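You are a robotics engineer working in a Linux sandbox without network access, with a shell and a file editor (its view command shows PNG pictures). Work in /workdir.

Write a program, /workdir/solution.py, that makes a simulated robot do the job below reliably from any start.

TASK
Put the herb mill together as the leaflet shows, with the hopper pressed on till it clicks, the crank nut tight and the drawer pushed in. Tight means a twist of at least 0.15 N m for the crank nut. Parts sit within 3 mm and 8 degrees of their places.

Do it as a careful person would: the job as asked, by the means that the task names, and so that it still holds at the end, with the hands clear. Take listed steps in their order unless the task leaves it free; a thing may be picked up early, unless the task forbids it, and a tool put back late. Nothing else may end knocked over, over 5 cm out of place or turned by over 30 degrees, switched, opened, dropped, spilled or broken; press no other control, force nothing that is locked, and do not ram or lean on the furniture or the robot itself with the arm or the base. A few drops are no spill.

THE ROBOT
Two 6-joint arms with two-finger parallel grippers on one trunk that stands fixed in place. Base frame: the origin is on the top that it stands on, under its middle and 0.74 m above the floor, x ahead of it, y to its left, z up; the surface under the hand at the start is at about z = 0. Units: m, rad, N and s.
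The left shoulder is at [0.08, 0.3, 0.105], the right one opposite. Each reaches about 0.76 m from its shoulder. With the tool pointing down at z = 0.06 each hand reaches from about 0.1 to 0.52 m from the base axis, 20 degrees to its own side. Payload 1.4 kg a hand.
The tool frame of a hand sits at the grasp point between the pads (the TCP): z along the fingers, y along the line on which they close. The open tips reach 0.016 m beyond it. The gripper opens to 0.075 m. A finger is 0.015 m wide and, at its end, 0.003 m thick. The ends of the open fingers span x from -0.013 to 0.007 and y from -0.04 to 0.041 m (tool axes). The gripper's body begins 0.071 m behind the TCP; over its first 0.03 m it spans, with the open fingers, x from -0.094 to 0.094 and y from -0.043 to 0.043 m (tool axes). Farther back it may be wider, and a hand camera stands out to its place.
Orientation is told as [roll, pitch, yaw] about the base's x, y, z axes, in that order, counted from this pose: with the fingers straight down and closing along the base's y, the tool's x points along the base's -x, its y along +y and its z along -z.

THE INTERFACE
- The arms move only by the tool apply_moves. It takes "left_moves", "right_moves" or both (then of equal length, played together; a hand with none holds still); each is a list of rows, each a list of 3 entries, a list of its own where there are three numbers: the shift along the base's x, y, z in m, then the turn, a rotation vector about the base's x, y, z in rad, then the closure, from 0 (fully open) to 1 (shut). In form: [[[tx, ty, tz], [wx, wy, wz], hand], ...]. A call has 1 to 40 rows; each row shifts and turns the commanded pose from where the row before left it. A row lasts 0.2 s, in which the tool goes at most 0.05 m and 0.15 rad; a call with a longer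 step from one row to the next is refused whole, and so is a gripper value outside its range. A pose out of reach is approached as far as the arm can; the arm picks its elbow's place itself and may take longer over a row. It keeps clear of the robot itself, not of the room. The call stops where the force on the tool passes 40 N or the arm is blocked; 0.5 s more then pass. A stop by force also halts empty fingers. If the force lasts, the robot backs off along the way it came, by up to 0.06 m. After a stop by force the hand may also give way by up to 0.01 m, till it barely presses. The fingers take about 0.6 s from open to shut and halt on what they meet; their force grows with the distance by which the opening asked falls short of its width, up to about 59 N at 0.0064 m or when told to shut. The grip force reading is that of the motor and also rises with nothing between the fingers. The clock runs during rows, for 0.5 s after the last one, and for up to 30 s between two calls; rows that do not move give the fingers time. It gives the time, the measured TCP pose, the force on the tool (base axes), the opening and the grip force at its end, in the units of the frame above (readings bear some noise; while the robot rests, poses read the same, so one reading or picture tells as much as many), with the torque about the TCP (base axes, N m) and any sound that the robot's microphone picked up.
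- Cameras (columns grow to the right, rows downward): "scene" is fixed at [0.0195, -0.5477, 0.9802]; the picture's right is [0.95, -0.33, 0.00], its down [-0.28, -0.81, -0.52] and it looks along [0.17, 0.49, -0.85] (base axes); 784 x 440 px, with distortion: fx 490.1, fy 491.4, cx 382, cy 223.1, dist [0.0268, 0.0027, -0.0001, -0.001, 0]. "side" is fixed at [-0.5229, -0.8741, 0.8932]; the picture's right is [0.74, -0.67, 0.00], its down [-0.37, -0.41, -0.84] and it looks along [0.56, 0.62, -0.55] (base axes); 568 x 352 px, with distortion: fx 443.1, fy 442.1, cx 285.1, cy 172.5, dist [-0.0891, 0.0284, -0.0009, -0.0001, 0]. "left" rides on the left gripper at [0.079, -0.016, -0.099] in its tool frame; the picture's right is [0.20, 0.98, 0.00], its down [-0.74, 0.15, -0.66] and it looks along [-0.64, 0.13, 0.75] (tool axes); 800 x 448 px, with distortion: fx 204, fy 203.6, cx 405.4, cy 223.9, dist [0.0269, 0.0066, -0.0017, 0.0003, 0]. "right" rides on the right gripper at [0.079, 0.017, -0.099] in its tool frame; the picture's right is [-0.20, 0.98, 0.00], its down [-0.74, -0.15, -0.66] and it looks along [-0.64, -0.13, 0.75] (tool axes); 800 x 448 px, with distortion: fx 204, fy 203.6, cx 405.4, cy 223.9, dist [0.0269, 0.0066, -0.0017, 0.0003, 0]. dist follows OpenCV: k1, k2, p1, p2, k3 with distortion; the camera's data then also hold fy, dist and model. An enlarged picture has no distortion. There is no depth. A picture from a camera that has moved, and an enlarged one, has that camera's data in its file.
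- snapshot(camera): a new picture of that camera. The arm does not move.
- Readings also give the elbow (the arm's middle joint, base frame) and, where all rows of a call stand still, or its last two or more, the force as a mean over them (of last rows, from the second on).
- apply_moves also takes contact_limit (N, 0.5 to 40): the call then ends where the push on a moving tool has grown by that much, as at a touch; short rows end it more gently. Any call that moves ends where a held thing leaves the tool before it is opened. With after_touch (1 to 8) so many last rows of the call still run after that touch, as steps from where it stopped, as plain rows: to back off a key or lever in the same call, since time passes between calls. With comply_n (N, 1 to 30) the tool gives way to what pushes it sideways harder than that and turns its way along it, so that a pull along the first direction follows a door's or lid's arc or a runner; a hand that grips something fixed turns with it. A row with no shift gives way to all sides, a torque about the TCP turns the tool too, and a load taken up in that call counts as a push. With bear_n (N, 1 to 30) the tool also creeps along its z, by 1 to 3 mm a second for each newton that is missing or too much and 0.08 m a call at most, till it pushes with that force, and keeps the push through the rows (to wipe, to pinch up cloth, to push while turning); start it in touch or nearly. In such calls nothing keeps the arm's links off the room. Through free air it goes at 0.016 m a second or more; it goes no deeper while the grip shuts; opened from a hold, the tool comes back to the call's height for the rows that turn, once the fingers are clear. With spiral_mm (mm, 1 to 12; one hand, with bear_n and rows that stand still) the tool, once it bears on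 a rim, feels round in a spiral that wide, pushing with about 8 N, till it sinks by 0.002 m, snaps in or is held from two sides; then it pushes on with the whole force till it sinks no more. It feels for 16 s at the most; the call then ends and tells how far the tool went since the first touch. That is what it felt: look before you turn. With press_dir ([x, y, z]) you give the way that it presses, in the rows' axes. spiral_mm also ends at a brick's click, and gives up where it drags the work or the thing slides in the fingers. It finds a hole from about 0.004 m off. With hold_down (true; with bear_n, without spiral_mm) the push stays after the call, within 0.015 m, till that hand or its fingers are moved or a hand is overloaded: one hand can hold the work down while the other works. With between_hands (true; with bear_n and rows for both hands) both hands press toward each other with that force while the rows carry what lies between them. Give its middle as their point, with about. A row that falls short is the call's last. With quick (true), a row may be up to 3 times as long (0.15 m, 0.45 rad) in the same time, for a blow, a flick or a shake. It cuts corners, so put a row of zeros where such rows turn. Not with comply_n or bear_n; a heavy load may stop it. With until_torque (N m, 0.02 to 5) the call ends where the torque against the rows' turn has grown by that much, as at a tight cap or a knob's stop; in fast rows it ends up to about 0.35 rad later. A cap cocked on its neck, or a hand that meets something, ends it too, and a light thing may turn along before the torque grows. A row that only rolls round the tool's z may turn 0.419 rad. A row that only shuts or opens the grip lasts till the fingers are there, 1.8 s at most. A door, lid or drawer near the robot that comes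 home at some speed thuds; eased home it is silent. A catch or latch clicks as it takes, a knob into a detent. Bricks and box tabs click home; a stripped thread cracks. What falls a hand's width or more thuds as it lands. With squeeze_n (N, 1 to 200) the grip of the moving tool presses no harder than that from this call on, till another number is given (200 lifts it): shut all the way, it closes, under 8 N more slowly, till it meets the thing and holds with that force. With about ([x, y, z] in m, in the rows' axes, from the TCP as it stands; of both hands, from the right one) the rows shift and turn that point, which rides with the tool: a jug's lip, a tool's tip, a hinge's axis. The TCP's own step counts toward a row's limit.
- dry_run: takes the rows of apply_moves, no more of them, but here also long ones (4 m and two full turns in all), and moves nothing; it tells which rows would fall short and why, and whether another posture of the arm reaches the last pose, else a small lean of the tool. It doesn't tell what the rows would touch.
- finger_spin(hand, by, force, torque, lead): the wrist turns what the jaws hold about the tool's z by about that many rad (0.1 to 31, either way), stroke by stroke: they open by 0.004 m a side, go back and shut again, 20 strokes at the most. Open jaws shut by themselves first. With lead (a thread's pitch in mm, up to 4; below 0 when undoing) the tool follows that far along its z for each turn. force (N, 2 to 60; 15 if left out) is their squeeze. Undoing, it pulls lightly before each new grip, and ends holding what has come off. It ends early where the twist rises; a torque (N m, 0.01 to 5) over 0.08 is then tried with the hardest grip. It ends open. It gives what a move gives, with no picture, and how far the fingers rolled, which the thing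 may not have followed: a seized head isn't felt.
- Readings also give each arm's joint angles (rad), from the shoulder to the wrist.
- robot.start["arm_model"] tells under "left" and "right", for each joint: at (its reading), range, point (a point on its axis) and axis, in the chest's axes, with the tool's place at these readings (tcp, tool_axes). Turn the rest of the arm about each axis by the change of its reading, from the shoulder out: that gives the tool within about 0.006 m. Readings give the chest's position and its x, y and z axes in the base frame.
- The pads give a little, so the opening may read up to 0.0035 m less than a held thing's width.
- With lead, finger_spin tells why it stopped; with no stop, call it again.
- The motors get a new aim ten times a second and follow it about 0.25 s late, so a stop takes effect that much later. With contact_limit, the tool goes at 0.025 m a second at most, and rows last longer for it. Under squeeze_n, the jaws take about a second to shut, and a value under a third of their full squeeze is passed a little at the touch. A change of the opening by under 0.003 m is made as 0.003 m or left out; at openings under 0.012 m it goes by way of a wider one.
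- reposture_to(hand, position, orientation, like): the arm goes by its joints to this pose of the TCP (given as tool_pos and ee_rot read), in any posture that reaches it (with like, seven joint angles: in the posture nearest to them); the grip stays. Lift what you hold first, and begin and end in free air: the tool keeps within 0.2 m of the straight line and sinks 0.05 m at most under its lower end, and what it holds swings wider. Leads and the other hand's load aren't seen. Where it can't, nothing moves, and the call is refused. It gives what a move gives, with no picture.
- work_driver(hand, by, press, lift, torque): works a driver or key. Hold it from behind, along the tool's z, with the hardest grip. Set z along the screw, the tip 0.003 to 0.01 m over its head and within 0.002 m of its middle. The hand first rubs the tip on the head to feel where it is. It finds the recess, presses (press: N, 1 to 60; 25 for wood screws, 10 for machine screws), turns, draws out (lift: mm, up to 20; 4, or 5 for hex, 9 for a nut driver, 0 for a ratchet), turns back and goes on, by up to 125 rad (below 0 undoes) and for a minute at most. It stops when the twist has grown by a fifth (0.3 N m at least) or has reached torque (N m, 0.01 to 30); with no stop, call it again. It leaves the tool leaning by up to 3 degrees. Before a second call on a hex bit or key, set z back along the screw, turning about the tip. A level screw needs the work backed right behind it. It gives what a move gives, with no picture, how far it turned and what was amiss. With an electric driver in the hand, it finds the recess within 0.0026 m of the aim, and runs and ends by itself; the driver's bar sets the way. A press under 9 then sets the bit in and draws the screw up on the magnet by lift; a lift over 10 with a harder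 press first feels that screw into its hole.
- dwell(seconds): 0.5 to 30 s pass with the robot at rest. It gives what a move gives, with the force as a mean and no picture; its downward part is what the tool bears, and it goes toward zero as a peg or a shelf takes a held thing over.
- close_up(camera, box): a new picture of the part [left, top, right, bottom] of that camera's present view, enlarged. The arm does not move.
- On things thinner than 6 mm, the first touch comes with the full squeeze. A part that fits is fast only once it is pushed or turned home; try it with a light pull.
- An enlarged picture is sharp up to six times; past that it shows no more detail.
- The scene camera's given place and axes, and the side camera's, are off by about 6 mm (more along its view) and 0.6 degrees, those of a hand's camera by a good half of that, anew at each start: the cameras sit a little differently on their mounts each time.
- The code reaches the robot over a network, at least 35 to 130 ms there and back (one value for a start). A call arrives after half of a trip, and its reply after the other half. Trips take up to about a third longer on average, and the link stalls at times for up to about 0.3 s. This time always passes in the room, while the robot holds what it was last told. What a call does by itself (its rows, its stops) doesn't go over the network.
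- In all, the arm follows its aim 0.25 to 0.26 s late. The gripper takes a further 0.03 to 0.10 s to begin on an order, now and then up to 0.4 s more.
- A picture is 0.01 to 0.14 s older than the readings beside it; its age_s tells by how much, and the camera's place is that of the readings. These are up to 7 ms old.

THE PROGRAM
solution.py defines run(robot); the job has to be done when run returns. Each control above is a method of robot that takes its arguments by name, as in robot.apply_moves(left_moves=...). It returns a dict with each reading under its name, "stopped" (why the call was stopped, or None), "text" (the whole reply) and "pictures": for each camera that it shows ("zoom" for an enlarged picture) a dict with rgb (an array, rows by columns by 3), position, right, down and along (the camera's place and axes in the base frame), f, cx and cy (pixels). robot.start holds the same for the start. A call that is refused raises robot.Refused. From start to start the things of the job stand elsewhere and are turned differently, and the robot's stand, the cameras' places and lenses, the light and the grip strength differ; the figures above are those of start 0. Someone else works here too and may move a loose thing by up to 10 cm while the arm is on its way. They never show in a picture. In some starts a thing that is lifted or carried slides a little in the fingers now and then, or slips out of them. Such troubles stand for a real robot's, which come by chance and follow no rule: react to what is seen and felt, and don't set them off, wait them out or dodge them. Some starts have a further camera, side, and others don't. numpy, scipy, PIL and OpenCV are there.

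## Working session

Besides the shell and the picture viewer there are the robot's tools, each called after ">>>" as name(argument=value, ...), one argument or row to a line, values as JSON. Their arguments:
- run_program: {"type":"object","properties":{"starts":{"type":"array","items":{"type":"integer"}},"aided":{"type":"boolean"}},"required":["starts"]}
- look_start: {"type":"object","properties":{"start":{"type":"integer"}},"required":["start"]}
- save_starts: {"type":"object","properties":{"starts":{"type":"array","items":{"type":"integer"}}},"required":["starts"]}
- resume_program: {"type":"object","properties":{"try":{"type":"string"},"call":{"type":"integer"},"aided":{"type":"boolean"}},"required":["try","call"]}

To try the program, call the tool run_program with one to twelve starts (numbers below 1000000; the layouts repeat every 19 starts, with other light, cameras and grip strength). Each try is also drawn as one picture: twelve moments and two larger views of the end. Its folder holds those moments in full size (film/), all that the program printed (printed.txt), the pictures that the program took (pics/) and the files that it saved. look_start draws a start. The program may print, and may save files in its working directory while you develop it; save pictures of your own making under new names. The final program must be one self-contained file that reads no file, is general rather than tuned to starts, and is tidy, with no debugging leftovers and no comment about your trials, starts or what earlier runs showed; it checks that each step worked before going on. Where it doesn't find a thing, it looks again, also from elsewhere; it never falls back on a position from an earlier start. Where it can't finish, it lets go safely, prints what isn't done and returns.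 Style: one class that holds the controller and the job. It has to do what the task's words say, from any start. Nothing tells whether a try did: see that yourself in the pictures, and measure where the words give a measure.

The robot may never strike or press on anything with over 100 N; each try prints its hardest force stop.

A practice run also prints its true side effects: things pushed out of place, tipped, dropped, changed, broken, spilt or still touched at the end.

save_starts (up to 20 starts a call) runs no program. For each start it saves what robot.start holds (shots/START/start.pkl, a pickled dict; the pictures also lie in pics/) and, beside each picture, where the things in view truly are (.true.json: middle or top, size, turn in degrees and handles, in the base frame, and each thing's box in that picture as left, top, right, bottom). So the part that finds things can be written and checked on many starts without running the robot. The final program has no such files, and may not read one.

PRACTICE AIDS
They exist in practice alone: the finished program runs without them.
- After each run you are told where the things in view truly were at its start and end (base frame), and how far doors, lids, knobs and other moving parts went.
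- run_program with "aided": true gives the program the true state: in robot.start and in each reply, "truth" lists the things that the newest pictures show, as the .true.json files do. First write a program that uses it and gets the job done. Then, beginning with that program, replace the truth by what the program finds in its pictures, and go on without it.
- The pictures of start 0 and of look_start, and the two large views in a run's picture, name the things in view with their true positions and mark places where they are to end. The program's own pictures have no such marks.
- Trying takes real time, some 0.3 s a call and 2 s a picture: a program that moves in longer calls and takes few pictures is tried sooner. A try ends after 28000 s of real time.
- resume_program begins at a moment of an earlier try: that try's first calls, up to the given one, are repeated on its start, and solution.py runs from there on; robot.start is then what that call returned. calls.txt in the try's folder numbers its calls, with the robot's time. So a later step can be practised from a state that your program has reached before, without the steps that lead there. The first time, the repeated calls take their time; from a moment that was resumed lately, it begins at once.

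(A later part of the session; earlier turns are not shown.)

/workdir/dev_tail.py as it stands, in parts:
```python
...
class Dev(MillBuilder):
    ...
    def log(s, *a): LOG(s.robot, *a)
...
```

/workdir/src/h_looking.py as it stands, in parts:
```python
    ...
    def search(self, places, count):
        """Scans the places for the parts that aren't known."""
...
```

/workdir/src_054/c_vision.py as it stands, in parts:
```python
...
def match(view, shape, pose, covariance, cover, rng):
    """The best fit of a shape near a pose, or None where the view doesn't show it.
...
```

```bash
cd /workdir; W=220 ./lg.sh 056_169 'IDENT|STEP|SETBACK|NOFACE' 0 330; cat src/d_search.py
```

```text
 13 12.6 STEP set_up_base
 36 66.7 IDENT ['base'] [391.8 94.6 -0.] -> base ? base+1:421/0.52 base+1:214/0.39
 40 75.2 IDENT ['drawer'] [324.6 292.7 8.] -> drawer ? drawer+1:197/0.63 drawer+1:262/0.67
 44 84.9 IDENT ['hopper', 'lid'] [494.1 469.2 8.] -> hopper ? hopper+1:144/0.49 hopper+0:24/0.25 hopper-1:2/0.21 hopper+1:162/0.52
 48 91.8 IDENT ['lid'] [199. -187.7 8.] -> lid ? lid+1:171/0.63 lid-1:155/0.53 lid+1:68/0.41
 52 101.2 IDENT ['crank'] [382.3 -368.3 -0.] -> crank ? crank+1:114/0.54 crank+0:31/0.30 crank+1:95/0.48
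 56 113.0 IDENT ['ring'] [235.9 46.9 -0.] -> ring ? ring+1:262/0.75 ring-1:120/0.44 ring+0:70/0.34 ring+1:227/0.66
 60 120.8 IDENT ['nut', 'bush'] [481. -231.7 8.] -> nut ? nut+1:69/0.51 nut-1:69/0.43 bush+1:62/0.43 nut+1:19/0.28
 64 130.6 IDENT ['bush'] [292.1 -95.1 8.] -> None bush+1:27/0.31 bush+0:27/0.28 bush-1:7/0.22 bush+1:-2/0.19
 66 134.0 IDENT ['bush'] [471.1 164.2 -0.] -> None bush+0:-25/0.02 bush+1:-47/0.03 bush-1:-58/0.02 bush+0:-40/0.00
 68 139.4 IDENT ['bush'] [166.6 152.3 -0.] -> None bush+0:-25/0.11 bush+1:-36/0.06 bush-1:-53/0.05 bush+0:-55/0.04
 70 143.0 IDENT ['bush'] [359.7 191.2 -0.] -> None bush+0:-9/0.15 bush+1:-28/0.05 bush-1:-33/0.01 bush+0:-59/0.02
 74 152.8 IDENT ['spindle'] [166.5 136.9 -0.] -> spindle ? spindle+1:122/0.54 spindle-0:22/0.26 spindle+1:126/0.56
 100 215.0 IDENT ['bush'] [292.7 -94.4 8.] -> None bush+1:21/0.28 bush+0:18/0.27 bush-1:8/0.22 bush+1:6/0.22
 102 217.3 IDENT ['bush'] [254.2 -37.4 -0.] -> None bush+0:-27/0.03 bush+1:-44/0.03 bush-1:-54/0.02 bush+0:-51/0.02
 104 223.2 IDENT ['bush'] [729.3 550.7 -0.] -> None bush+0:-11/0.14 bush+1:-46/0.03 bush-1:-58/0.04 bush+0:-28/0.03
 105 223.2 IDENT ['bush'] [730.1 582.7 -0.] -> None bush+0:-19/0.08 bush+1:-47/0.03 bush-1:-58/0.03 bush+0:-28/0.03
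 131 286.2 IDENT ['bush'] [292.9 -94.1 8.] -> None bush+0:19/0.25 bush+1:17/0.26 bush-1:13/0.24 bush+0:7/0.22
 133 288.5 IDENT ['bush'] [218.4 -36.2 -0.] -> None bush+0:-43/0.03 bush+1:-45/0.03 bush-1:-63/0.02 bush+0:-51/0.02
 135 290.5 IDENT ['bush'] [250.4 -37. -0.] -> None bush+0:-28/0.03 bush+1:-36/0.03 bush-1:-66/0.02 bush+0:-51/0.03
 137 295.3 IDENT ['bush'] [733. 539. -0.] -> None bush+0:-43/0.02 bush+1:-50/0.02 bush-1:-64/0.02 bush+0:-43/0.02
 163 364.0 IDENT ['bush'] [292.9 -98.1 8.] -> None bush+0:20/0.28 bush+1:18/0.27 bush-1:9/0.23 bush+0:-5/0.18
 165 367.1 IDENT ['bush'] [219.7 -144.3 8.] -> None bush+0:-16/0.08 bush+1:-34/0.04 bush-1:-55/0.02 bush+0:-42/0.02
 167 371.8 IDENT ['bush'] [734.1 591.1 -0.] -> None bush+0:-19/0.05 bush+1:-51/0.02 bush-1:-65/0.01 bush+0:-48/0.02
 169 374.7 IDENT ['bush'] [732.8 535.1 -0.] -> None bush+0:-42/0.03 bush+1:-50/0.02 bush-1:-64/0.02 bush+0:-44/0.02
 169 374.7 SETBACK set_up_base Setback('there is no sign of the bush') ['set_up_base', 'find_parts']
 176 392.8 STEP set_up_base
 189 417.7 IDENT ['bush'] [308.8 -106.5 8.] -> None bush+0:17/0.26 bush+1:9/0.23 bush-1:4/0.21 bush+0:-3/0.19
 191 420.1 IDENT ['bush'] [337.1 -95.2 8.] -> None bush+0:-3/0.18 bush+1:-23/0.08 bush-1:-37/0.06 bush+0:2/0.22
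 193 424.4 IDENT ['bush'] [95.4 -1.2 -0.] -> None bush+0:-30/0.01 bush+1:-50/0.01 bush-1:-67/0.01 bush+0:-54/0.01
 195 429.4 IDENT ['bush'] [734.2 591.2 -0.] -> None bush+0:-20/0.05 bush+1:-52/0.01 bush-1:-66/0.01 bush+0:-51/0.01
 221 498.2 IDENT ['bush'] [293.6 -94.7 8.] -> None bush+0:24/0.27 bush+1:19/0.28 bush-1:13/0.24 bush+0:3/0.21
 223 502.2 IDENT ['bush'] [733. 518.5 -0.] -> None bush+0:-33/0.03 bush+1:-51/0.01 bush-1:-64/0.02 bush+0:-52/0.02
 225 508.8 IDENT ['bush'] [133.6 549.4 -0.] -> None bush+0:-46/0.01 bush+1:-50/0.01 bush-1:-67/0.01 bush+0:-55/0.02
 227 514.9 IDENT ['bush'] [731.5 458.6 -0.] -> None bush+0:-23/0.04 bush+1:-49/0.02 bush-1:-64/0.02 bush+0:-61/0.02
 253 576.1 IDENT ['bush'] [293.7 -94.6 8.] -> None bush+0:21/0.26 bush+1:20/0.27 bush-1:5/0.21 bush+0:6/0.22
 255 579.1 IDENT ['bush'] [232.2 -153.1 8.] -> None bush+0:-18/0.00 bush-1:-28/0.02 bush+1:-36/0.02 bush+0:-19/0.00
 257 582.4 IDENT ['bush'] [172.4 -147.6 -0.] -> None bush+1:-11/0.11 bush+0:-16/0.11 bush-1:-30/0.06 bush+0:0/0.20
 259 585.3 IDENT ['bush'] [95.9 -1.7 -0.] -> None bush+0:-46/0.01 bush+1:-51/0.01 bush-1:-66/0.01 bush+0:-49/0.01
 284 637.9 IDENT ['bush'] [293.7 -94.6 8.] -> None bush+0:20/0.26 bush+1:18/0.27 bush-1:4/0.21 bush+0:7/0.22
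 286 642.1 IDENT ['bush'] [734.9 594.7 -0.] -> None bush+0:-20/0.05 bush+1:-52/0.02 bush-1:-64/0.02 bush+0:-49/0.02
 288 644.0 IDENT ['bush'] [733.9 554.7 -0.] -> None bush+0:-23/0.04 bush+1:-51/0.02 bush-1:-66/0.01 bush+0:-44/0.02
 290 646.3 IDENT ['bush'] [733.1 522.7 -0.] -> None bush+0:-43/0.02 bush+1:-49/0.02 bush-1:-64/0.02 bush+0:-60/0.02
 290 646.3 SETBACK set_up_base Setback('there is no sign of the bush') ['set_up_base', 'find_parts']
 299 669.6 STEP set_up_base
 310 695.6 IDENT ['bush'] [305.4 -114.9 8.] -> None bush+0:15/0.25 bush+1:13/0.25 bush-1:-7/0.18 bush+0:8/0.23
 312 697.6 IDENT ['bush'] [100.1 -1.8 -0.] -> None bush+0:-46/0.01 bush+1:-52/0.01 bush-1:-66/0.01 bush+0:-54/0.01
 313 697.6 IDENT ['bush'] [337.5 -111.7 8.] -> None bush+0:-34/0.03 bush+1:-49/-0.00 bush-1:-57/0.01 bush+0:-47/0.05
 315 701.9 IDENT ['bush'] [134.7 -222.8 -0.] -> None bush+0:-28/0.02 bush+1:-46/0.01 bush-1:-66/0.00 bush+0:-53/0.01

# ---------------------------------------------------------------- searching the bench

CELL, LAYER = .004, .008
AREA = np.meshgrid(np.arange(-68, 92) * CELL, np.arange(-136, 136) * CELL, indexing="ij")


def bench_guess(views):
    """Where the two boards lie, from their colour against the table's."""
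    outer = np.array([(x, y) for x in (-1, -.5, 0, .5, 1) for y in (-1, -.5, 0, .5, 1) if 1 in (abs(x), abs(y))])
    probes = [np.vstack([outer * (BOARD_HALF + margin) + [0, side * BOARD_OFFSET] for side in (1, -1)])
              for margin in (-.02, .02)]
    x, y, yaw = every(np.arange(.28, .42, .01), np.arange(-.25, .4, .01), [-.05, 0, .05])
    poses = shift(x, y, 0) @ turn(Z, yaw)
    rating = np.zeros(len(poses))
    for view in views:
        board, green = (likeness(blurred(view, 1.2), paint) for paint in (BOARD, GREEN))
        for points, sign in zip(probes, (1, -1)):
            uv = pixels(view, moved(poses, np.c_[points, np.zeros(len(points))]))
            rating += sign * (sample(board - green, uv) * in_picture(view, uv)).sum(1)
    return poses[rating.argmax()]


def blot(view, faces):
    """Marks where faces hide the bench in a view."""
    hidden = np.zeros(view.hidden.shape, np.uint8)
    for face in moved(inverse(view.pose), faces):
        ahead = [a + (b - a) * np.clip((.01 - a[Z]) / (b[Z] - a[Z] + 1e-9), 0, 1) if a[Z] < .01 else a
                 for a in face for b in face if b[Z] >= .01]
        if ahead:
            cv2.fillConvexPoly(hidden, cv2.convexHull(through_lens(view, np.array(ahead)).astype(np.int32)), 1)
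    view.hidden = np.maximum(view.hidden, cv2.dilate(hidden, np.ones((7, 7))))


def colour_volume(views, bench, paints, height):
    """How like each paint the cells over the bench look in the views; for ANY, how rich in edges."""
    points = np.stack(np.broadcast_arrays(*AREA, np.arange(0, height + LAYER, LAYER)[:, None, None]), -1)
    points[..., Z] += ground_height(points)
    sums = {paint: np.zeros(points.shape[:3], np.float32) for paint in paints}
    weights = np.full(points.shape[:3], .3, np.float32)
    for view in views:
        eye, image = view.pose[:3, 3], blurred(view, .7)
        edges = norm(cv2.morphologyEx(image, cv2.MORPH_GRADIENT, np.ones((3, 3))), axis=2)
        for rim in pixels(view, moved(bench, BOARD_RIMS)):
            stretches = np.stack([rim[:-1], rim[1:]], 1)[in_picture(view, rim[1:])]
            cv2.polylines(edges, stretches.astype(np.int32), False, 0, 7)
        maps = {paint: likeness(image, paint) for paint in paints}
        maps[ANY] = cv2.blur(np.clip(edges / 20 - .5, 0, 1), (3, 3))
        for k, layer in enumerate(moved(bench, points)):
            uv, away = pixels(view, layer), norm(eye - layer, axis=-1)
            weight = np.float32((1 - sample(view.hidden, uv)) * in_picture(view, uv)
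                                * np.minimum(1, .0015 * view.focal[0] / away)
                                * np.clip(2 * (eye[Z] - layer[..., Z]) / away - .4, 0, 1))
            for paint in paints:
                sums[paint][k] += weight * sample(maps[paint], uv)
            weights[k] += weight
    return {paint: (sums[paint] / weights) ** 1.5 for paint in paints}


def colour_probes(shape):
    """Points on the shape with their paints and a positive weight, and points round it with a negative one."""
    points, paints = surface_points(shape, 300)
    eyes = [(0, 0, 9), (7, 0, 9), (-7, 0, 9), (0, 7, 9), (0, -7, 9)]
    seen = sum(cast(np.array(eye), points, shape.faces)[1] < 1.00005 for eye in eyes)
    keep = np.flatnonzero(seen >= 2)
    keep = keep[thinned(len(keep), 36)]
    around = np.random.default_rng(0).uniform(points.min(0) - [.02, .02, 0], points.max(0) + [.02, .02, 0], (900, 3))
    gaps = cdist(around[:, :2], points[:, :2]).min(1)
    around = around[(gaps > .009) & (gaps < .018)][:36]
    nearest = keep[cdist(around, points[keep]).argmin(1)]
    weights = np.r_[np.full(len(keep), 1 / len(keep)), np.full(len(around), -.8 / len(around))]
    return np.vstack([points[keep], around]), np.r_[paints[keep], paints[nearest]], weights


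def sweep(colours, shape):
    """For each cell of the bench, how well the shape fits the colours there at its best heading."""
    points, paints, weights = colour_probes(shape)
    rows, columns = AREA[0].shape
    pad = int(norm(points[:, :2], axis=1).max() / CELL) + 2
    padded = {paint: np.pad(volume, ((0, 1), (pad, pad), (pad, pad))) for paint, volume in colours.items()}
    best = np.full((rows, columns), -1.)
    for pose in turn(Z, np.arange(24) * PI / 12):
        cells = np.round(moved(pose, points) / [CELL, CELL, LAYER]).astype(int) + [pad, pad, 0]
        best = np.maximum(best, sum(np.float32(weight) * padded[paint][k, i:i + rows, j:j + columns]
                                    for (i, j, k), paint, weight in zip(cells, paints, weights)))
    return best


def likely_places(views, bench, shapes, count):
    """The places on the bench where one of the shapes is likeliest to lie, best first."""
    height = max(shape.faces[..., Z].max() for shape in shapes)
    colours = colour_volume(views, bench, set(shapes[0].paints), height)
    rating, places = np.max([sweep(colours, shape) for shape in shapes], 0), []
    for _ in range(count):
        x, y = (axis.flat[rating.argmax()] for axis in AREA)
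        places.append(moved(bench, [x, y, ground_height(np.array([x, y]))]))
        rating[np.hypot(AREA[0] - x, AREA[1] - y) < .03] = -np.inf
    return places


def looking_postures(rng):
    """A stock of arm postures to take pictures from."""
    joints = rng.uniform([-2, -1, .7, -.2, -.6, -1.8], [2, 1.1, 2.4, 1.1, .6, 1.8], (60000, 6))
    joints[:, 3] = PI - joints[:, 1:4].sum(1)
    joints = joints[joint_room(joints) > .12]
    tools = arm_frames(joints)[-1]
    wrists = moved(turn(Z, -joints[:, 0]) @ tools, -WRIST_TO_TCP)
    return joints[(tools[:, Z, 3] > .05) & (tools[:, Z, 3] < .36) & (norm(tools[:, :2, 3], axis=1) > .17)
                  & (wrists[:, X] > .08)]


def in_sight(cameras, points):
    """Which points each pose of a hand camera has in its picture, and not behind its own hand."""
    x, y, z = np.moveaxis(moved(inverse(cameras), points), -1, 0)
    return (np.abs(x) < 1.5 * z) & (np.abs(y) < .95 * z) & ((y < -.2 * z) | (np.abs(x) > z))
```

```bash
cd /workdir; ls runs/056_start169/ov | sed -n 15,36p | tr '\n' ' '; python3 ov.py 056_169 2 800 58 60 62 64; grep -n "def bush_shape" -A12 src/b_shapes.py; grep -h "IDENT \['nut'\|IDENT \['bush'" runs/05[0246]_start*/log.txt | grep -v "> None" | sed 's/.*IDENT//; s/\[[-0-9. ]*\]//' | sort | cut -c1-130 | head -130
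```

```text
0038.jpg 0040.jpg 0042.jpg 0044.jpg 0046.jpg 0048.jpg 0050.jpg 0052.jpg 0054.jpg 0056.jpg 0058.jpg 0060.jpg 0062.jpg 0064.jpg 0066.jpg 0068.jpg 0070.jpg 0072.jpg 0074.jpg 0079.jpg 0081.jpg 0083.jpg 224:def bush_shape(paint=BRASS):
225-    wall = [(.0062, 0), (.0083, 0), (.0083, .0075), (.0115, .0075), (.0115, .0187), (.0062, .0187), (.0062, 0)]
226-    return lathe(wall, [paint] * 5 + [ANY], .0007, (6,))
227-
228-
229-def lid_shape():
230-    disc = [(.0065, 0), (.0405, 0), (.0405, .0055), (.045, .0055), (.045, .008), (.013, .011), (.013, .021),
231-            (.0066, .021), (.0065, 0)]
232-    return lathe(disc, [RED] * 5 + [GREY, GREY, ANY], .0015, (2, 8))
233-
234-
235-def crank_shape():
236-    half, top, hole = .011, .012, .0037
 ['bush']  -> bush ? bush+0:71/0.48 bush-1:0/0.20 bush+1:-3/0.19 bush-0:109/0.51
 ['bush']  -> bush ? bush+0:80/0.49 bush+1:23/0.28 bush-1:12/0.23 bush+0:125/0.56
 ['bush']  -> bush ? bush+0:97/0.57 bush+1:24/0.29 bush-1:7/0.22 bush+0:117/0.54
 ['bush']  -> bush ? bush+1:104/0.59 bush-1:15/0.24 bush+0:12/0.23 bush+1:69/0.44
 ['bush']  -> bush ? bush+1:112/0.62 bush+0:38/0.31 bush-1:11/0.24 bush+1:91/0.54
 ['bush']  -> bush ? bush+1:112/0.62 bush+0:38/0.31 bush-1:14/0.24 bush+1:74/0.47
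 ['bush']  -> bush ? bush+1:113/0.62 bush+0:36/0.30 bush-1:3/0.21 bush+1:93/0.55
 ['bush']  -> bush ? bush+1:114/0.63 bush+0:31/0.29 bush-1:15/0.24 bush+1:108/0.60
 ['bush']  -> bush ? bush+1:114/0.63 bush+0:31/0.29 bush-1:6/0.22 bush+1:91/0.54
 ['bush']  -> bush ? bush+1:114/0.63 bush+0:52/0.35 bush-1:13/0.25 bush+1:89/0.52
 ['bush']  -> bush ? bush+1:117/0.64 bush+0:21/0.26 bush-1:10/0.23 bush+1:94/0.55
 ['bush']  -> bush ? bush+1:122/0.65 bush+0:19/0.25 bush-1:2/0.21 bush+1:90/0.53
 ['bush']  -> bush ? bush+1:77/0.49 bush+0:24/0.27 bush-1:-3/0.19 bush+1:81/0.50
 ['bush']  -> bush ? bush+1:78/0.49 bush+0:37/0.31 bush-1:10/0.23 bush+1:48/0.37
 ['bush']  -> bush ? bush+1:79/0.49 bush+0:18/0.25 bush-1:1/0.20 bush+1:61/0.43
 ['bush']  -> bush ? bush+1:79/0.49 bush+0:21/0.28 bush-1:16/0.24 bush+1:63/0.43
 ['bush']  -> bush ? bush+1:82/0.51 bush+0:20/0.26 bush-1:8/0.23 bush+1:86/0.52
 ['bush']  -> bush ? bush+1:82/0.51 bush+0:23/0.27 bush-1:3/0.21 bush+1:93/0.54
 ['bush']  -> bush ? bush+1:84/0.51 bush+0:11/0.25 bush-1:-3/0.19 bush+1:66/0.45
 ['bush']  -> bush ? bush+1:84/0.51 bush+0:21/0.26 bush-1:1/0.20 bush+1:51/0.39
 ['bush']  -> bush ? bush+1:84/0.51 bush+0:57/0.46 bush-1:3/0.21 bush+1:24/0.29
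 ['bush']  -> bush ? bush+1:84/0.52 bush+0:28/0.28 bush-1:6/0.22 bush+1:33/0.32
 ['bush']  -> bush ? bush+1:85/0.52 bush+0:23/0.28 bush-1:8/0.22 bush+1:64/0.44
 ['bush']  -> bush ? bush+1:85/0.52 bush+0:25/0.27 bush-1:-4/0.19 bush+1:93/0.56
 ['bush']  -> bush ? bush+1:87/0.53 bush+0:30/0.28 bush-1:2/0.21 bush+1:97/0.55
 ['bush']  -> bush ? bush+1:89/0.53 bush+0:27/0.28 bush-1:5/0.21 bush+1:96/0.55
 ['bush']  -> bush ? bush+1:91/0.54 bush+0:26/0.30 bush-1:14/0.24 bush+1:56/0.41
 ['bush']  -> bush ? bush+1:92/0.54 bush+0:17/0.26 bush-1:8/0.22 bush+1:89/0.52
 ['bush']  -> bush ? bush+1:92/0.54 bush+0:41/0.32 bush-1:34/0.30 bush+1:81/0.49
 ['bush']  -> bush ? bush+1:95/0.55 bush+0:18/0.25 bush-1:7/0.22 bush+1:75/0.47
 ['bush']  -> bush ? bush+1:96/0.56 bush+0:24/0.27 bush-1:11/0.26 bush+1:98/0.56
 ['bush']  -> bush ? bush+1:96/0.56 bush+0:24/0.27 bush-1:12/0.23 bush+1:65/0.44
 ['bush']  -> bush ? bush+1:97/0.56 bush+0:42/0.37 bush-1:8/0.22 bush+1:69/0.45
 ['bush']  -> bush ? bush+1:97/0.56 bush+0:43/0.32 bush-1:19/0.27 bush+1:79/0.49
 ['bush']  -> bush ? bush-1:116/0.53 bush+1:75/0.48 bush+0:60/0.42 bush-1:102/0.49
 ['bush']  -> bush ? bush-1:139/0.60 bush+0:79/0.48 bush+1:67/0.45 bush-1:130/0.57
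 ['nut', 'bush']  -> bush ? bush+1:100/0.57 nut+1:75/0.64 nut-1:61/0.41 bush+1:38/0.34
 ['nut', 'bush']  -> bush ? bush+1:102/0.58 nut+1:88/0.74 nut-1:81/0.47 bush+1:49/0.38
 ['nut', 'bush']  -> bush ? bush+1:104/0.59 nut+1:93/0.75 nut-1:89/0.50 bush+1:42/0.35
 ['nut', 'bush']  -> bush ? bush+1:111/0.61 nut+1:76/0.53 nut-1:56/0.36 bush+1:68/0.44
 ['nut', 'bush']  -> bush ? bush+1:116/0.63 nut+1:69/0.50 nut-1:61/0.41 bush+1:81/0.50
 ['nut', 'bush']  -> bush ? bush+1:119/0.65 nut+1:79/0.67 nut-1:70/0.44 bush+1:74/0.47
 ['nut', 'bush']  -> bush ? bush+1:32/0.32 nut+1:16/0.27 bush+0:13/0.25 bush+1:64/0.44
 ['nut', 'bush']  -> bush ? bush+1:69/0.45 nut+1:67/0.49 nut-1:65/0.43 bush+1:55/0.40
 ['nut', 'bush']  -> bush ? bush+1:84/0.51 nut+1:67/0.49 nut-1:62/0.37 bush+1:59/0.42
 ['nut', 'bush']  -> bush ? bush+1:88/0.53 nut+1:71/0.51 nut-1:57/0.36 bush+1:86/0.52
 ['nut', 'bush']  -> bush ? bush+1:90/0.54 nut+1:75/0.52 nut-1:59/0.36 bush+1:68/0.45
 ['nut', 'bush']  -> bush ? bush+1:91/0.53 nut+1:80/0.68 nut-1:66/0.43 bush+1:94/0.55
 ['nut', 'bush']  -> bush ? bush+1:91/0.54 nut+1:79/0.54 nut-1:62/0.37 bush+1:40/0.37
 ['nut', 'bush']  -> bush ? bush+1:95/0.55 nut+1:45/0.39 nut-1:42/0.34 bush+1:88/0.53
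 ['nut', 'bush']  -> bush ? bush+1:97/0.58 nut+1:92/0.60 nut-1:83/0.43 bush+1:41/0.35
 ['nut', 'bush']  -> bush ? bush-1:134/0.58 bush+1:82/0.50 nut-1:78/0.45 bush-1:123/0.55
 ['nut', 'bush']  -> bush ? bush-1:139/0.60 bush+1:91/0.54 nut-1:86/0.48 bush-1:131/0.57
 ['nut', 'bush']  -> nut ? nut+1:24/0.30 nut+0:1/0.21 bush+0:-10/0.17 nut+1:85/0.56
 ['nut', 'bush']  -> nut ? nut+1:36/0.36 nut-1:1/0.20 bush+1:-4/0.18 nut+1:61/0.46
 ['nut', 'bush']  -> nut ? nut+1:39/0.37 bush+0:16/0.26 nut+0:14/0.27 nut+1:52/0.42
 ['nut', 'bush']  -> nut ? nut+1:62/0.47 nut-1:29/0.28 nut+0:28/0.32 nut+1:72/0.51
 ['nut', 'bush']  -> nut ? nut+1:66/0.48 bush+1:31/0.32 nut-1:24/0.27 nut+1:45/0.39
 ['nut', 'bush']  -> nut ? nut+1:66/0.48 nut-1:34/0.30 nut+0:29/0.33 nut+1:64/0.47
 ['nut', 'bush']  -> nut ? nut+1:67/0.49 nut-1:45/0.32 bush+1:33/0.32 nut+1:62/0.47
 ['nut', 'bush']  -> nut ? nut+1:68/0.49 nut-1:34/0.29 nut+0:23/0.30 nut+1:67/0.49
 ['nut', 'bush']  -> nut ? nut+1:69/0.50 bush+1:38/0.34 nut-1:34/0.29 nut+1:58/0.45
 ['nut', 'bush']  -> nut ? nut+1:69/0.51 nut-1:69/0.43 bush+1:62/0.43 nut+1:19/0.28
 ['nut', 'bush']  -> nut ? nut+1:71/0.51 nut-1:34/0.29 nut+0:32/0.35 nut+1:69/0.50
 ['nut', 'bush']  -> nut ? nut+1:72/0.51 nut-1:44/0.32 nut+0:30/0.33 nut+1:76/0.53
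 ['nut', 'bush']  -> nut ? nut+1:73/0.52 nut-1:38/0.31 nut+0:32/0.35 nut+1:31/0.33
 ['nut', 'bush']  -> nut ? nut+1:74/0.52 nut-1:39/0.31 nut+0:28/0.32 nut+1:73/0.52
 ['nut', 'bush']  -> nut ? nut+1:75/0.52 nut-1:44/0.32 nut+0:34/0.36 nut+1:85/0.56
 ['nut', 'bush']  -> nut ? nut+1:75/0.53 nut-1:37/0.30 nut+0:27/0.33 nut+1:63/0.47
 ['nut', 'bush']  -> nut ? nut+1:76/0.53 bush+1:42/0.36 nut-1:38/0.31 nut+1:64/0.48
 ['nut', 'bush']  -> nut ? nut+1:76/0.53 nut-1:42/0.32 bush+1:30/0.31 nut+1:73/0.51
 ['nut', 'bush']  -> nut ? nut+1:77/0.53 nut-1:40/0.31 bush+1:38/0.34 nut+1:70/0.50
 ['nut', 'bush']  -> nut ? nut+1:77/0.53 nut-1:46/0.33 nut+0:38/0.40 nut+1:70/0.50
 ['nut', 'bush']  -> nut ? nut+1:80/0.54 nut-1:58/0.36 nut+0:49/0.39 nut+1:88/0.58
 ['nut', 'bush']  -> nut ? nut+1:82/0.56 nut-1:50/0.34 nut+0:31/0.29 nut+1:27/0.32
 ['nut', 'bush']  -> nut ? nut+1:84/0.56 nut-1:44/0.32 nut+0:25/0.30 nut+1:70/0.50
 ['nut', 'bush']  -> nut ? nut+1:84/0.56 nut-1:58/0.36 nut+0:49/0.43 nut+1:94/0.60
 ['nut', 'bush']  -> nut ? nut+1:85/0.57 nut-1:44/0.32 nut+0:27/0.34 nut+1:28/0.32
 ['nut', 'bush']  -> nut ? nut+1:85/0.57 nut-1:46/0.33 nut+0:36/0.36 nut+1:78/0.54
 ['nut', 'bush']  -> nut ? nut+1:86/0.57 nut-1:45/0.33 nut+0:35/0.35 nut+1:74/0.52
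 ['nut', 'bush']  -> nut ? nut+1:86/0.57 nut-1:52/0.34 nut+0:41/0.39 nut+1:66/0.48
 ['nut', 'bush']  -> nut ? nut+1:88/0.58 nut-1:52/0.35 nut+0:39/0.41 nut+1:61/0.46
 ['nut', 'bush']  -> nut ? nut+1:91/0.59 nut-1:57/0.36 nut+0:37/0.37 nut+1:77/0.53
 ['nut', 'bush']  -> nut ? nut+1:98/0.63 nut-1:61/0.37 bush+0:40/0.36 nut+1:76/0.53
 ['nut']  -> nut ? nut+1:61/0.46 nut-1:31/0.29 nut+0:29/0.33 nut+1:33/0.34
 ['nut']  -> nut ? nut+1:64/0.48 nut-1:28/0.28 nut+0:13/0.25 nut+1:73/0.52
 ['nut']  -> nut ? nut+1:69/0.50 nut-1:36/0.30 nut+0:24/0.33 nut+1:80/0.54
 ['nut']  -> nut ? nut+1:71/0.51 nut-1:37/0.30 nut+0:30/0.34 nut+1:51/0.51
 ['nut']  -> nut ? nut+1:71/0.51 nut-1:51/0.34 nut+0:40/0.39 nut+1:66/0.52
 ['nut']  -> nut ? nut+1:73/0.51 nut-1:37/0.30 nut+0:28/0.35 nut+1:75/0.52
 ['nut']  -> nut ? nut+1:78/0.54 nut-1:44/0.32 nut+0:31/0.37 nut+1:76/0.53
 ['nut']  -> nut ? nut+1:78/0.54 nut-1:50/0.34 nut+0:41/0.38 nut+1:59/0.45
 ['nut']  -> nut ? nut+1:81/0.55 nut-1:56/0.36 nut+0:44/0.42 nut+1:86/0.57
 ['nut']  -> nut ? nut+1:82/0.55 nut-1:44/0.32 nut+0:24/0.30 nut+1:76/0.53
 ['nut']  -> nut ? nut+1:83/0.56 nut-1:49/0.34 nut+0:33/0.36 nut+1:75/0.53
 ['nut']  -> nut ? nut+1:83/0.56 nut-1:51/0.34 nut+0:35/0.35 nut+1:79/0.54
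 ['nut']  -> nut ? nut+1:84/0.56 nut-1:59/0.36 nut+0:34/0.44 nut+1:79/0.54
 ['nut']  -> nut ? nut+1:84/0.57 nut-1:52/0.34 nut+0:39/0.37 nut+1:34/0.35
 ['nut']  -> nut ? nut+1:85/0.56 nut-1:47/0.33 nut+0:31/0.33 nut+1:90/0.59
 ['nut']  -> nut ? nut+1:85/0.57 nut-1:34/0.30 nut+0:31/0.34 nut+1:81/0.55
 ['nut']  -> nut ? nut+1:91/0.59 nut-1:71/0.40 nut+0:49/0.43 nut+1:70/0.50
 ['nut']  -> nut ? nut+1:92/0.60 nut-1:60/0.37 nut+0:41/0.40 nut+1:69/0.51
```

View /workdir/v/a.png

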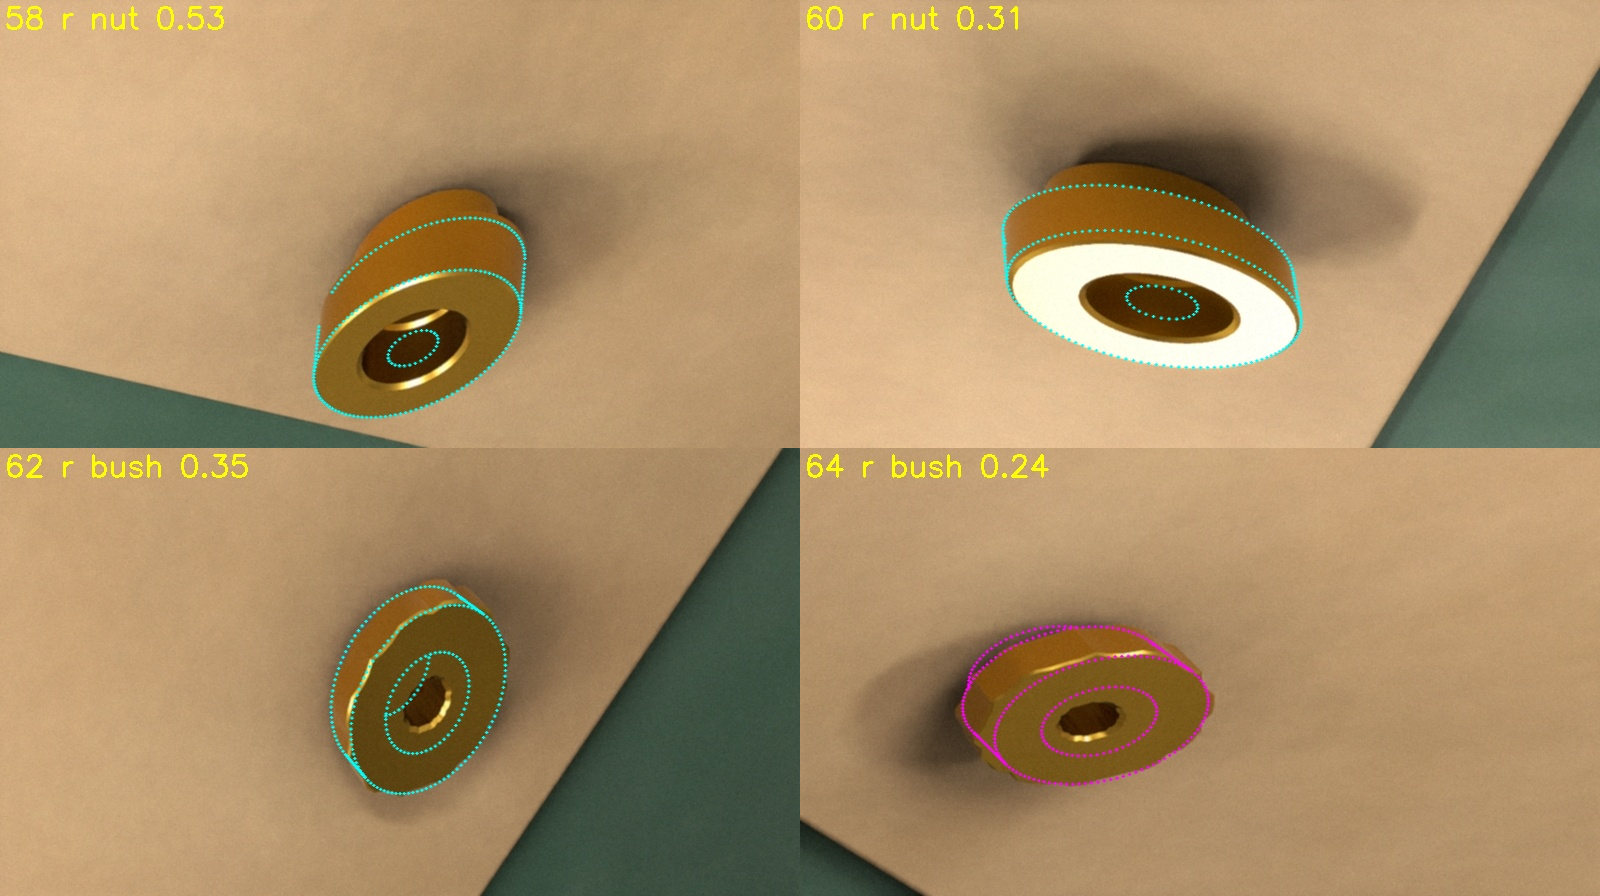

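```bash
cd /workdir; python3 - <<'EOF'
import glob,re,collections
R=collections.defaultdict(list)
for f in glob.glob('runs/04[789]_start*/log.txt')+glob.glob('runs/05[0246]_start*/log.txt'):
    for l in open(f):
        m=re.search(r"IDENT (\[.*?\]) \[.*?\] -> (\w+) \? (.*)",l)
        if not m: continue
        t=[re.match(r'(\w+[+-]\d):(-?\d+)/(-?[\d.]+)',x) for x in m[3].split()]
        if not all(t): continue
        t=[(x[1],int(x[2]),float(x[3])) for x in t]
        first,second=t[:-1],t[-1]
        if len(first)>1: R[first[0][0]].append((first[1][1]/max(first[0][1],1),f.split('/')[1],l.split()[0],first[:2],second))
        else: R[first[0][0]].append((0,f.split('/')[1],l.split()[0],first[:2],second))
for k,v in sorted(R.items()):
    v.sort(reverse=True); print(k,len(v),'min second merit',sorted(round(x[4][2],2) for x in v)[:4])
    for x in v[:4]:
        if x[0]>.6: print('   %.2f'%x[0],*x[1:])
EOF
grep -h "IDENT.*-> None" runs/04[789]_start*/log.txt runs/05[024]_start*/log.txt | wc -l; grep "IDENT.*-> None" runs/05[0246]_start*/log.txt | grep -v start169 | sed 's/runs.//; s/.log.txt//' | cut -c1-170 | head -50
```

```text
base+1 84 min second merit [0.31, 0.34, 0.35, 0.37]
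bush+0 6 min second merit [0.38, 0.51, 0.54, 0.54]
bush+1 71 min second merit [0.29, 0.31, 0.31, 0.32]
   0.97 050_start130 60 [('bush+1', 69, 0.45), ('nut+1', 67, 0.49)] ('bush+1', 55, 0.4)
   0.96 047_start93 60 [('bush+1', 70, 0.45), ('nut+1', 67, 0.49)] ('bush+1', 89, 0.53)
   0.95 050_start121 60 [('bush+1', 97, 0.58), ('nut+1', 92, 0.6)] ('bush+1', 41, 0.35)
   0.89 056_start174 60 [('bush+1', 104, 0.59), ('nut+1', 93, 0.75)] ('bush+1', 42, 0.35)
bush-1 8 min second merit [0.32, 0.49, 0.49, 0.5]
   0.81 049_start120 388 [('bush-1', 112, 0.5), ('bush+1', 91, 0.55)] ('bush-1', 106, 0.5)
   0.78 048_start100 60 [('bush-1', 118, 0.54), ('nut-1', 92, 0.46)] ('bush-1', 41, 0.32)
   0.65 050_start126 61 [('bush-1', 139, 0.6), ('bush+1', 91, 0.54)] ('bush-1', 131, 0.57)
   0.65 052_start138 65 [('bush-1', 116, 0.53), ('bush+1', 75, 0.48)] ('bush-1', 102, 0.49)
crank+0 1 min second merit [0.48]
crank+1 78 min second merit [0.39, 0.44, 0.45, 0.45]
   0.90 054_start154 52 [('crank+1', 88, 0.55), ('crank+0', 79, 0.42)] ('crank+1', 130, 0.59)
drawer+1 85 min second merit [0.36, 0.37, 0.39, 0.41]
hopper+1 85 min second merit [0.28, 0.39, 0.41, 0.42]
hopper-1 4 min second merit [0.44, 0.44, 0.45, 0.49]
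lid+1 81 min second merit [0.41, 0.43, 0.44, 0.45]
   0.95 047_start92 50 [('lid+1', 157, 0.6), ('lid-1', 149, 0.53)] ('lid+1', 94, 0.45)
   0.94 047_start93 48 [('lid+1', 163, 0.61), ('lid-1', 153, 0.52)] ('lid+1', 95, 0.51)
   0.92 050_start124 48 [('lid+1', 173, 0.64), ('lid-1', 160, 0.54)] ('lid+1', 158, 0.6)
   0.91 050_start131 48 [('lid+1', 188, 0.67), ('lid-1', 172, 0.56)] ('lid+1', 111, 0.57)
nut+1 79 min second merit [0.28, 0.3, 0.3, 0.32]
   1.00 056_start169 60 [('nut+1', 69, 0.51), ('nut-1', 69, 0.43)] ('nut+1', 19, 0.28)
   0.78 056_start174 64 [('nut+1', 91, 0.59), ('nut-1', 71, 0.4)] ('nut+1', 70, 0.5)
   0.74 047_start92 69 [('nut+1', 74, 0.52), ('nut-1', 55, 0.35)] ('nut+1', 76, 0.53)
   0.72 054_start147 60 [('nut+1', 80, 0.54), ('nut-1', 58, 0.36)] ('nut+1', 88, 0.58)
nut-1 5 min second merit [0.44, 0.44, 0.44, 0.48]
   0.77 048_start100 786 [('nut-1', 98, 0.48), ('nut+1', 75, 0.53)] ('nut-1', 87, 0.44)
   0.75 048_start100 764 [('nut-1', 97, 0.47), ('nut+1', 73, 0.52)] ('nut-1', 100, 0.48)
   0.71 048_start100 720 [('nut-1', 98, 0.47), ('nut+1', 70, 0.5)] ('nut-1', 86, 0.44)
   0.69 048_start100 808 [('nut-1', 97, 0.47), ('nut+1', 67, 0.49)] ('nut-1', 99, 0.48)
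ring+1 84 min second merit [0.57, 0.61, 0.65, 0.65]
   0.70 048_start100 56 [('ring+1', 188, 0.63), ('ring+0', 131, 0.54)] ('ring+1', 250, 0.75)
spindle+1 71 min second merit [0.39, 0.41, 0.42, 0.42]
spindle-0 8 min second merit [0.36, 0.39, 0.42, 0.43]
250
050_start130:  66  139.9 IDENT ['spindle'] [ 254.2 -261.6    8. ] -> None  spindle-0:-11/0.15 spindle+1:-54/0.02 spindle-0:-20/0.12
050_start130:  68  142.0 IDENT ['spindle'] [ 266.4 -313.6    8. ] -> None  spindle-0:8/0.23 spindle+1:-55/0.05 spindle-0:-19/0.10
050_start130:  70  146.9 IDENT ['spindle'] [387.6 486.8   8. ] -> None  spindle-0:-3/0.19 spindle+1:-26/0.09 spindle-0:-25/0.06
052_start139:  66  140.6 IDENT ['spindle'] [ 735.6 -525.2   -0. ] -> None  spindle-0:11/0.27 spindle+1:-52/0.05 spindle-0:-22/0.11
052_start139:  70  152.6 IDENT ['spindle'] [ 111.3 -285.8   -0. ] -> None  spindle-0:21/0.34 spindle+1:-28/0.02 spindle-0:-27/0.07
052_start143:  56  112.4 IDENT ['ring'] [581.9 125.1  -0. ] -> None  ring+0:108/0.48 ring-1:-21/0.16 ring+1:-33/0.13 ring+0:-66/0.05
052_start144:  54  108.5 IDENT ['ring'] [ 409.6 -183.5    8. ] -> None  ring+0:-15/0.13 ring-1:-70/0.06 ring+1:-74/0.05 ring+0:-63/0.06
054_start148:  60  125.2 IDENT ['nut', 'bush'] [ 187.7 -102.2    8. ] -> None  bush+1:87/0.52 nut+1:71/0.51 nut-1:56/0.36 bush+1:28/0.30
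054_start148:  68  145.8 IDENT ['bush'] [ 188.1 -105.7    8. ] -> None  bush+1:90/0.53 bush+0:56/0.45 bush-1:-4/0.19 bush+1:29/0.31
054_start148:  70  148.4 IDENT ['bush'] [394.3 243.4   8. ] -> None  bush+0:-23/0.08 bush+1:-36/0.07 bush-1:-49/0.06 bush+0:-31/0.10
054_start148:  72  151.7 IDENT ['bush'] [362.9 127.2  -0. ] -> None  bush+0:-27/0.04 bush+1:-45/0.04 bush-1:-59/0.03 bush+0:-56/0.04
054_start148:  73  151.7 IDENT ['bush'] [326.8 151.   -0. ] -> None  bush+0:-31/0.05 bush+1:-43/0.04 bush-1:-60/0.02 bush+0:-40/0.04
056_start177:  68  138.9 IDENT ['spindle'] [110.9 331.1  -0. ] -> None  spindle-0:18/0.33 spindle+1:-8/0.17 spindle-0:-inf/-1.00
```

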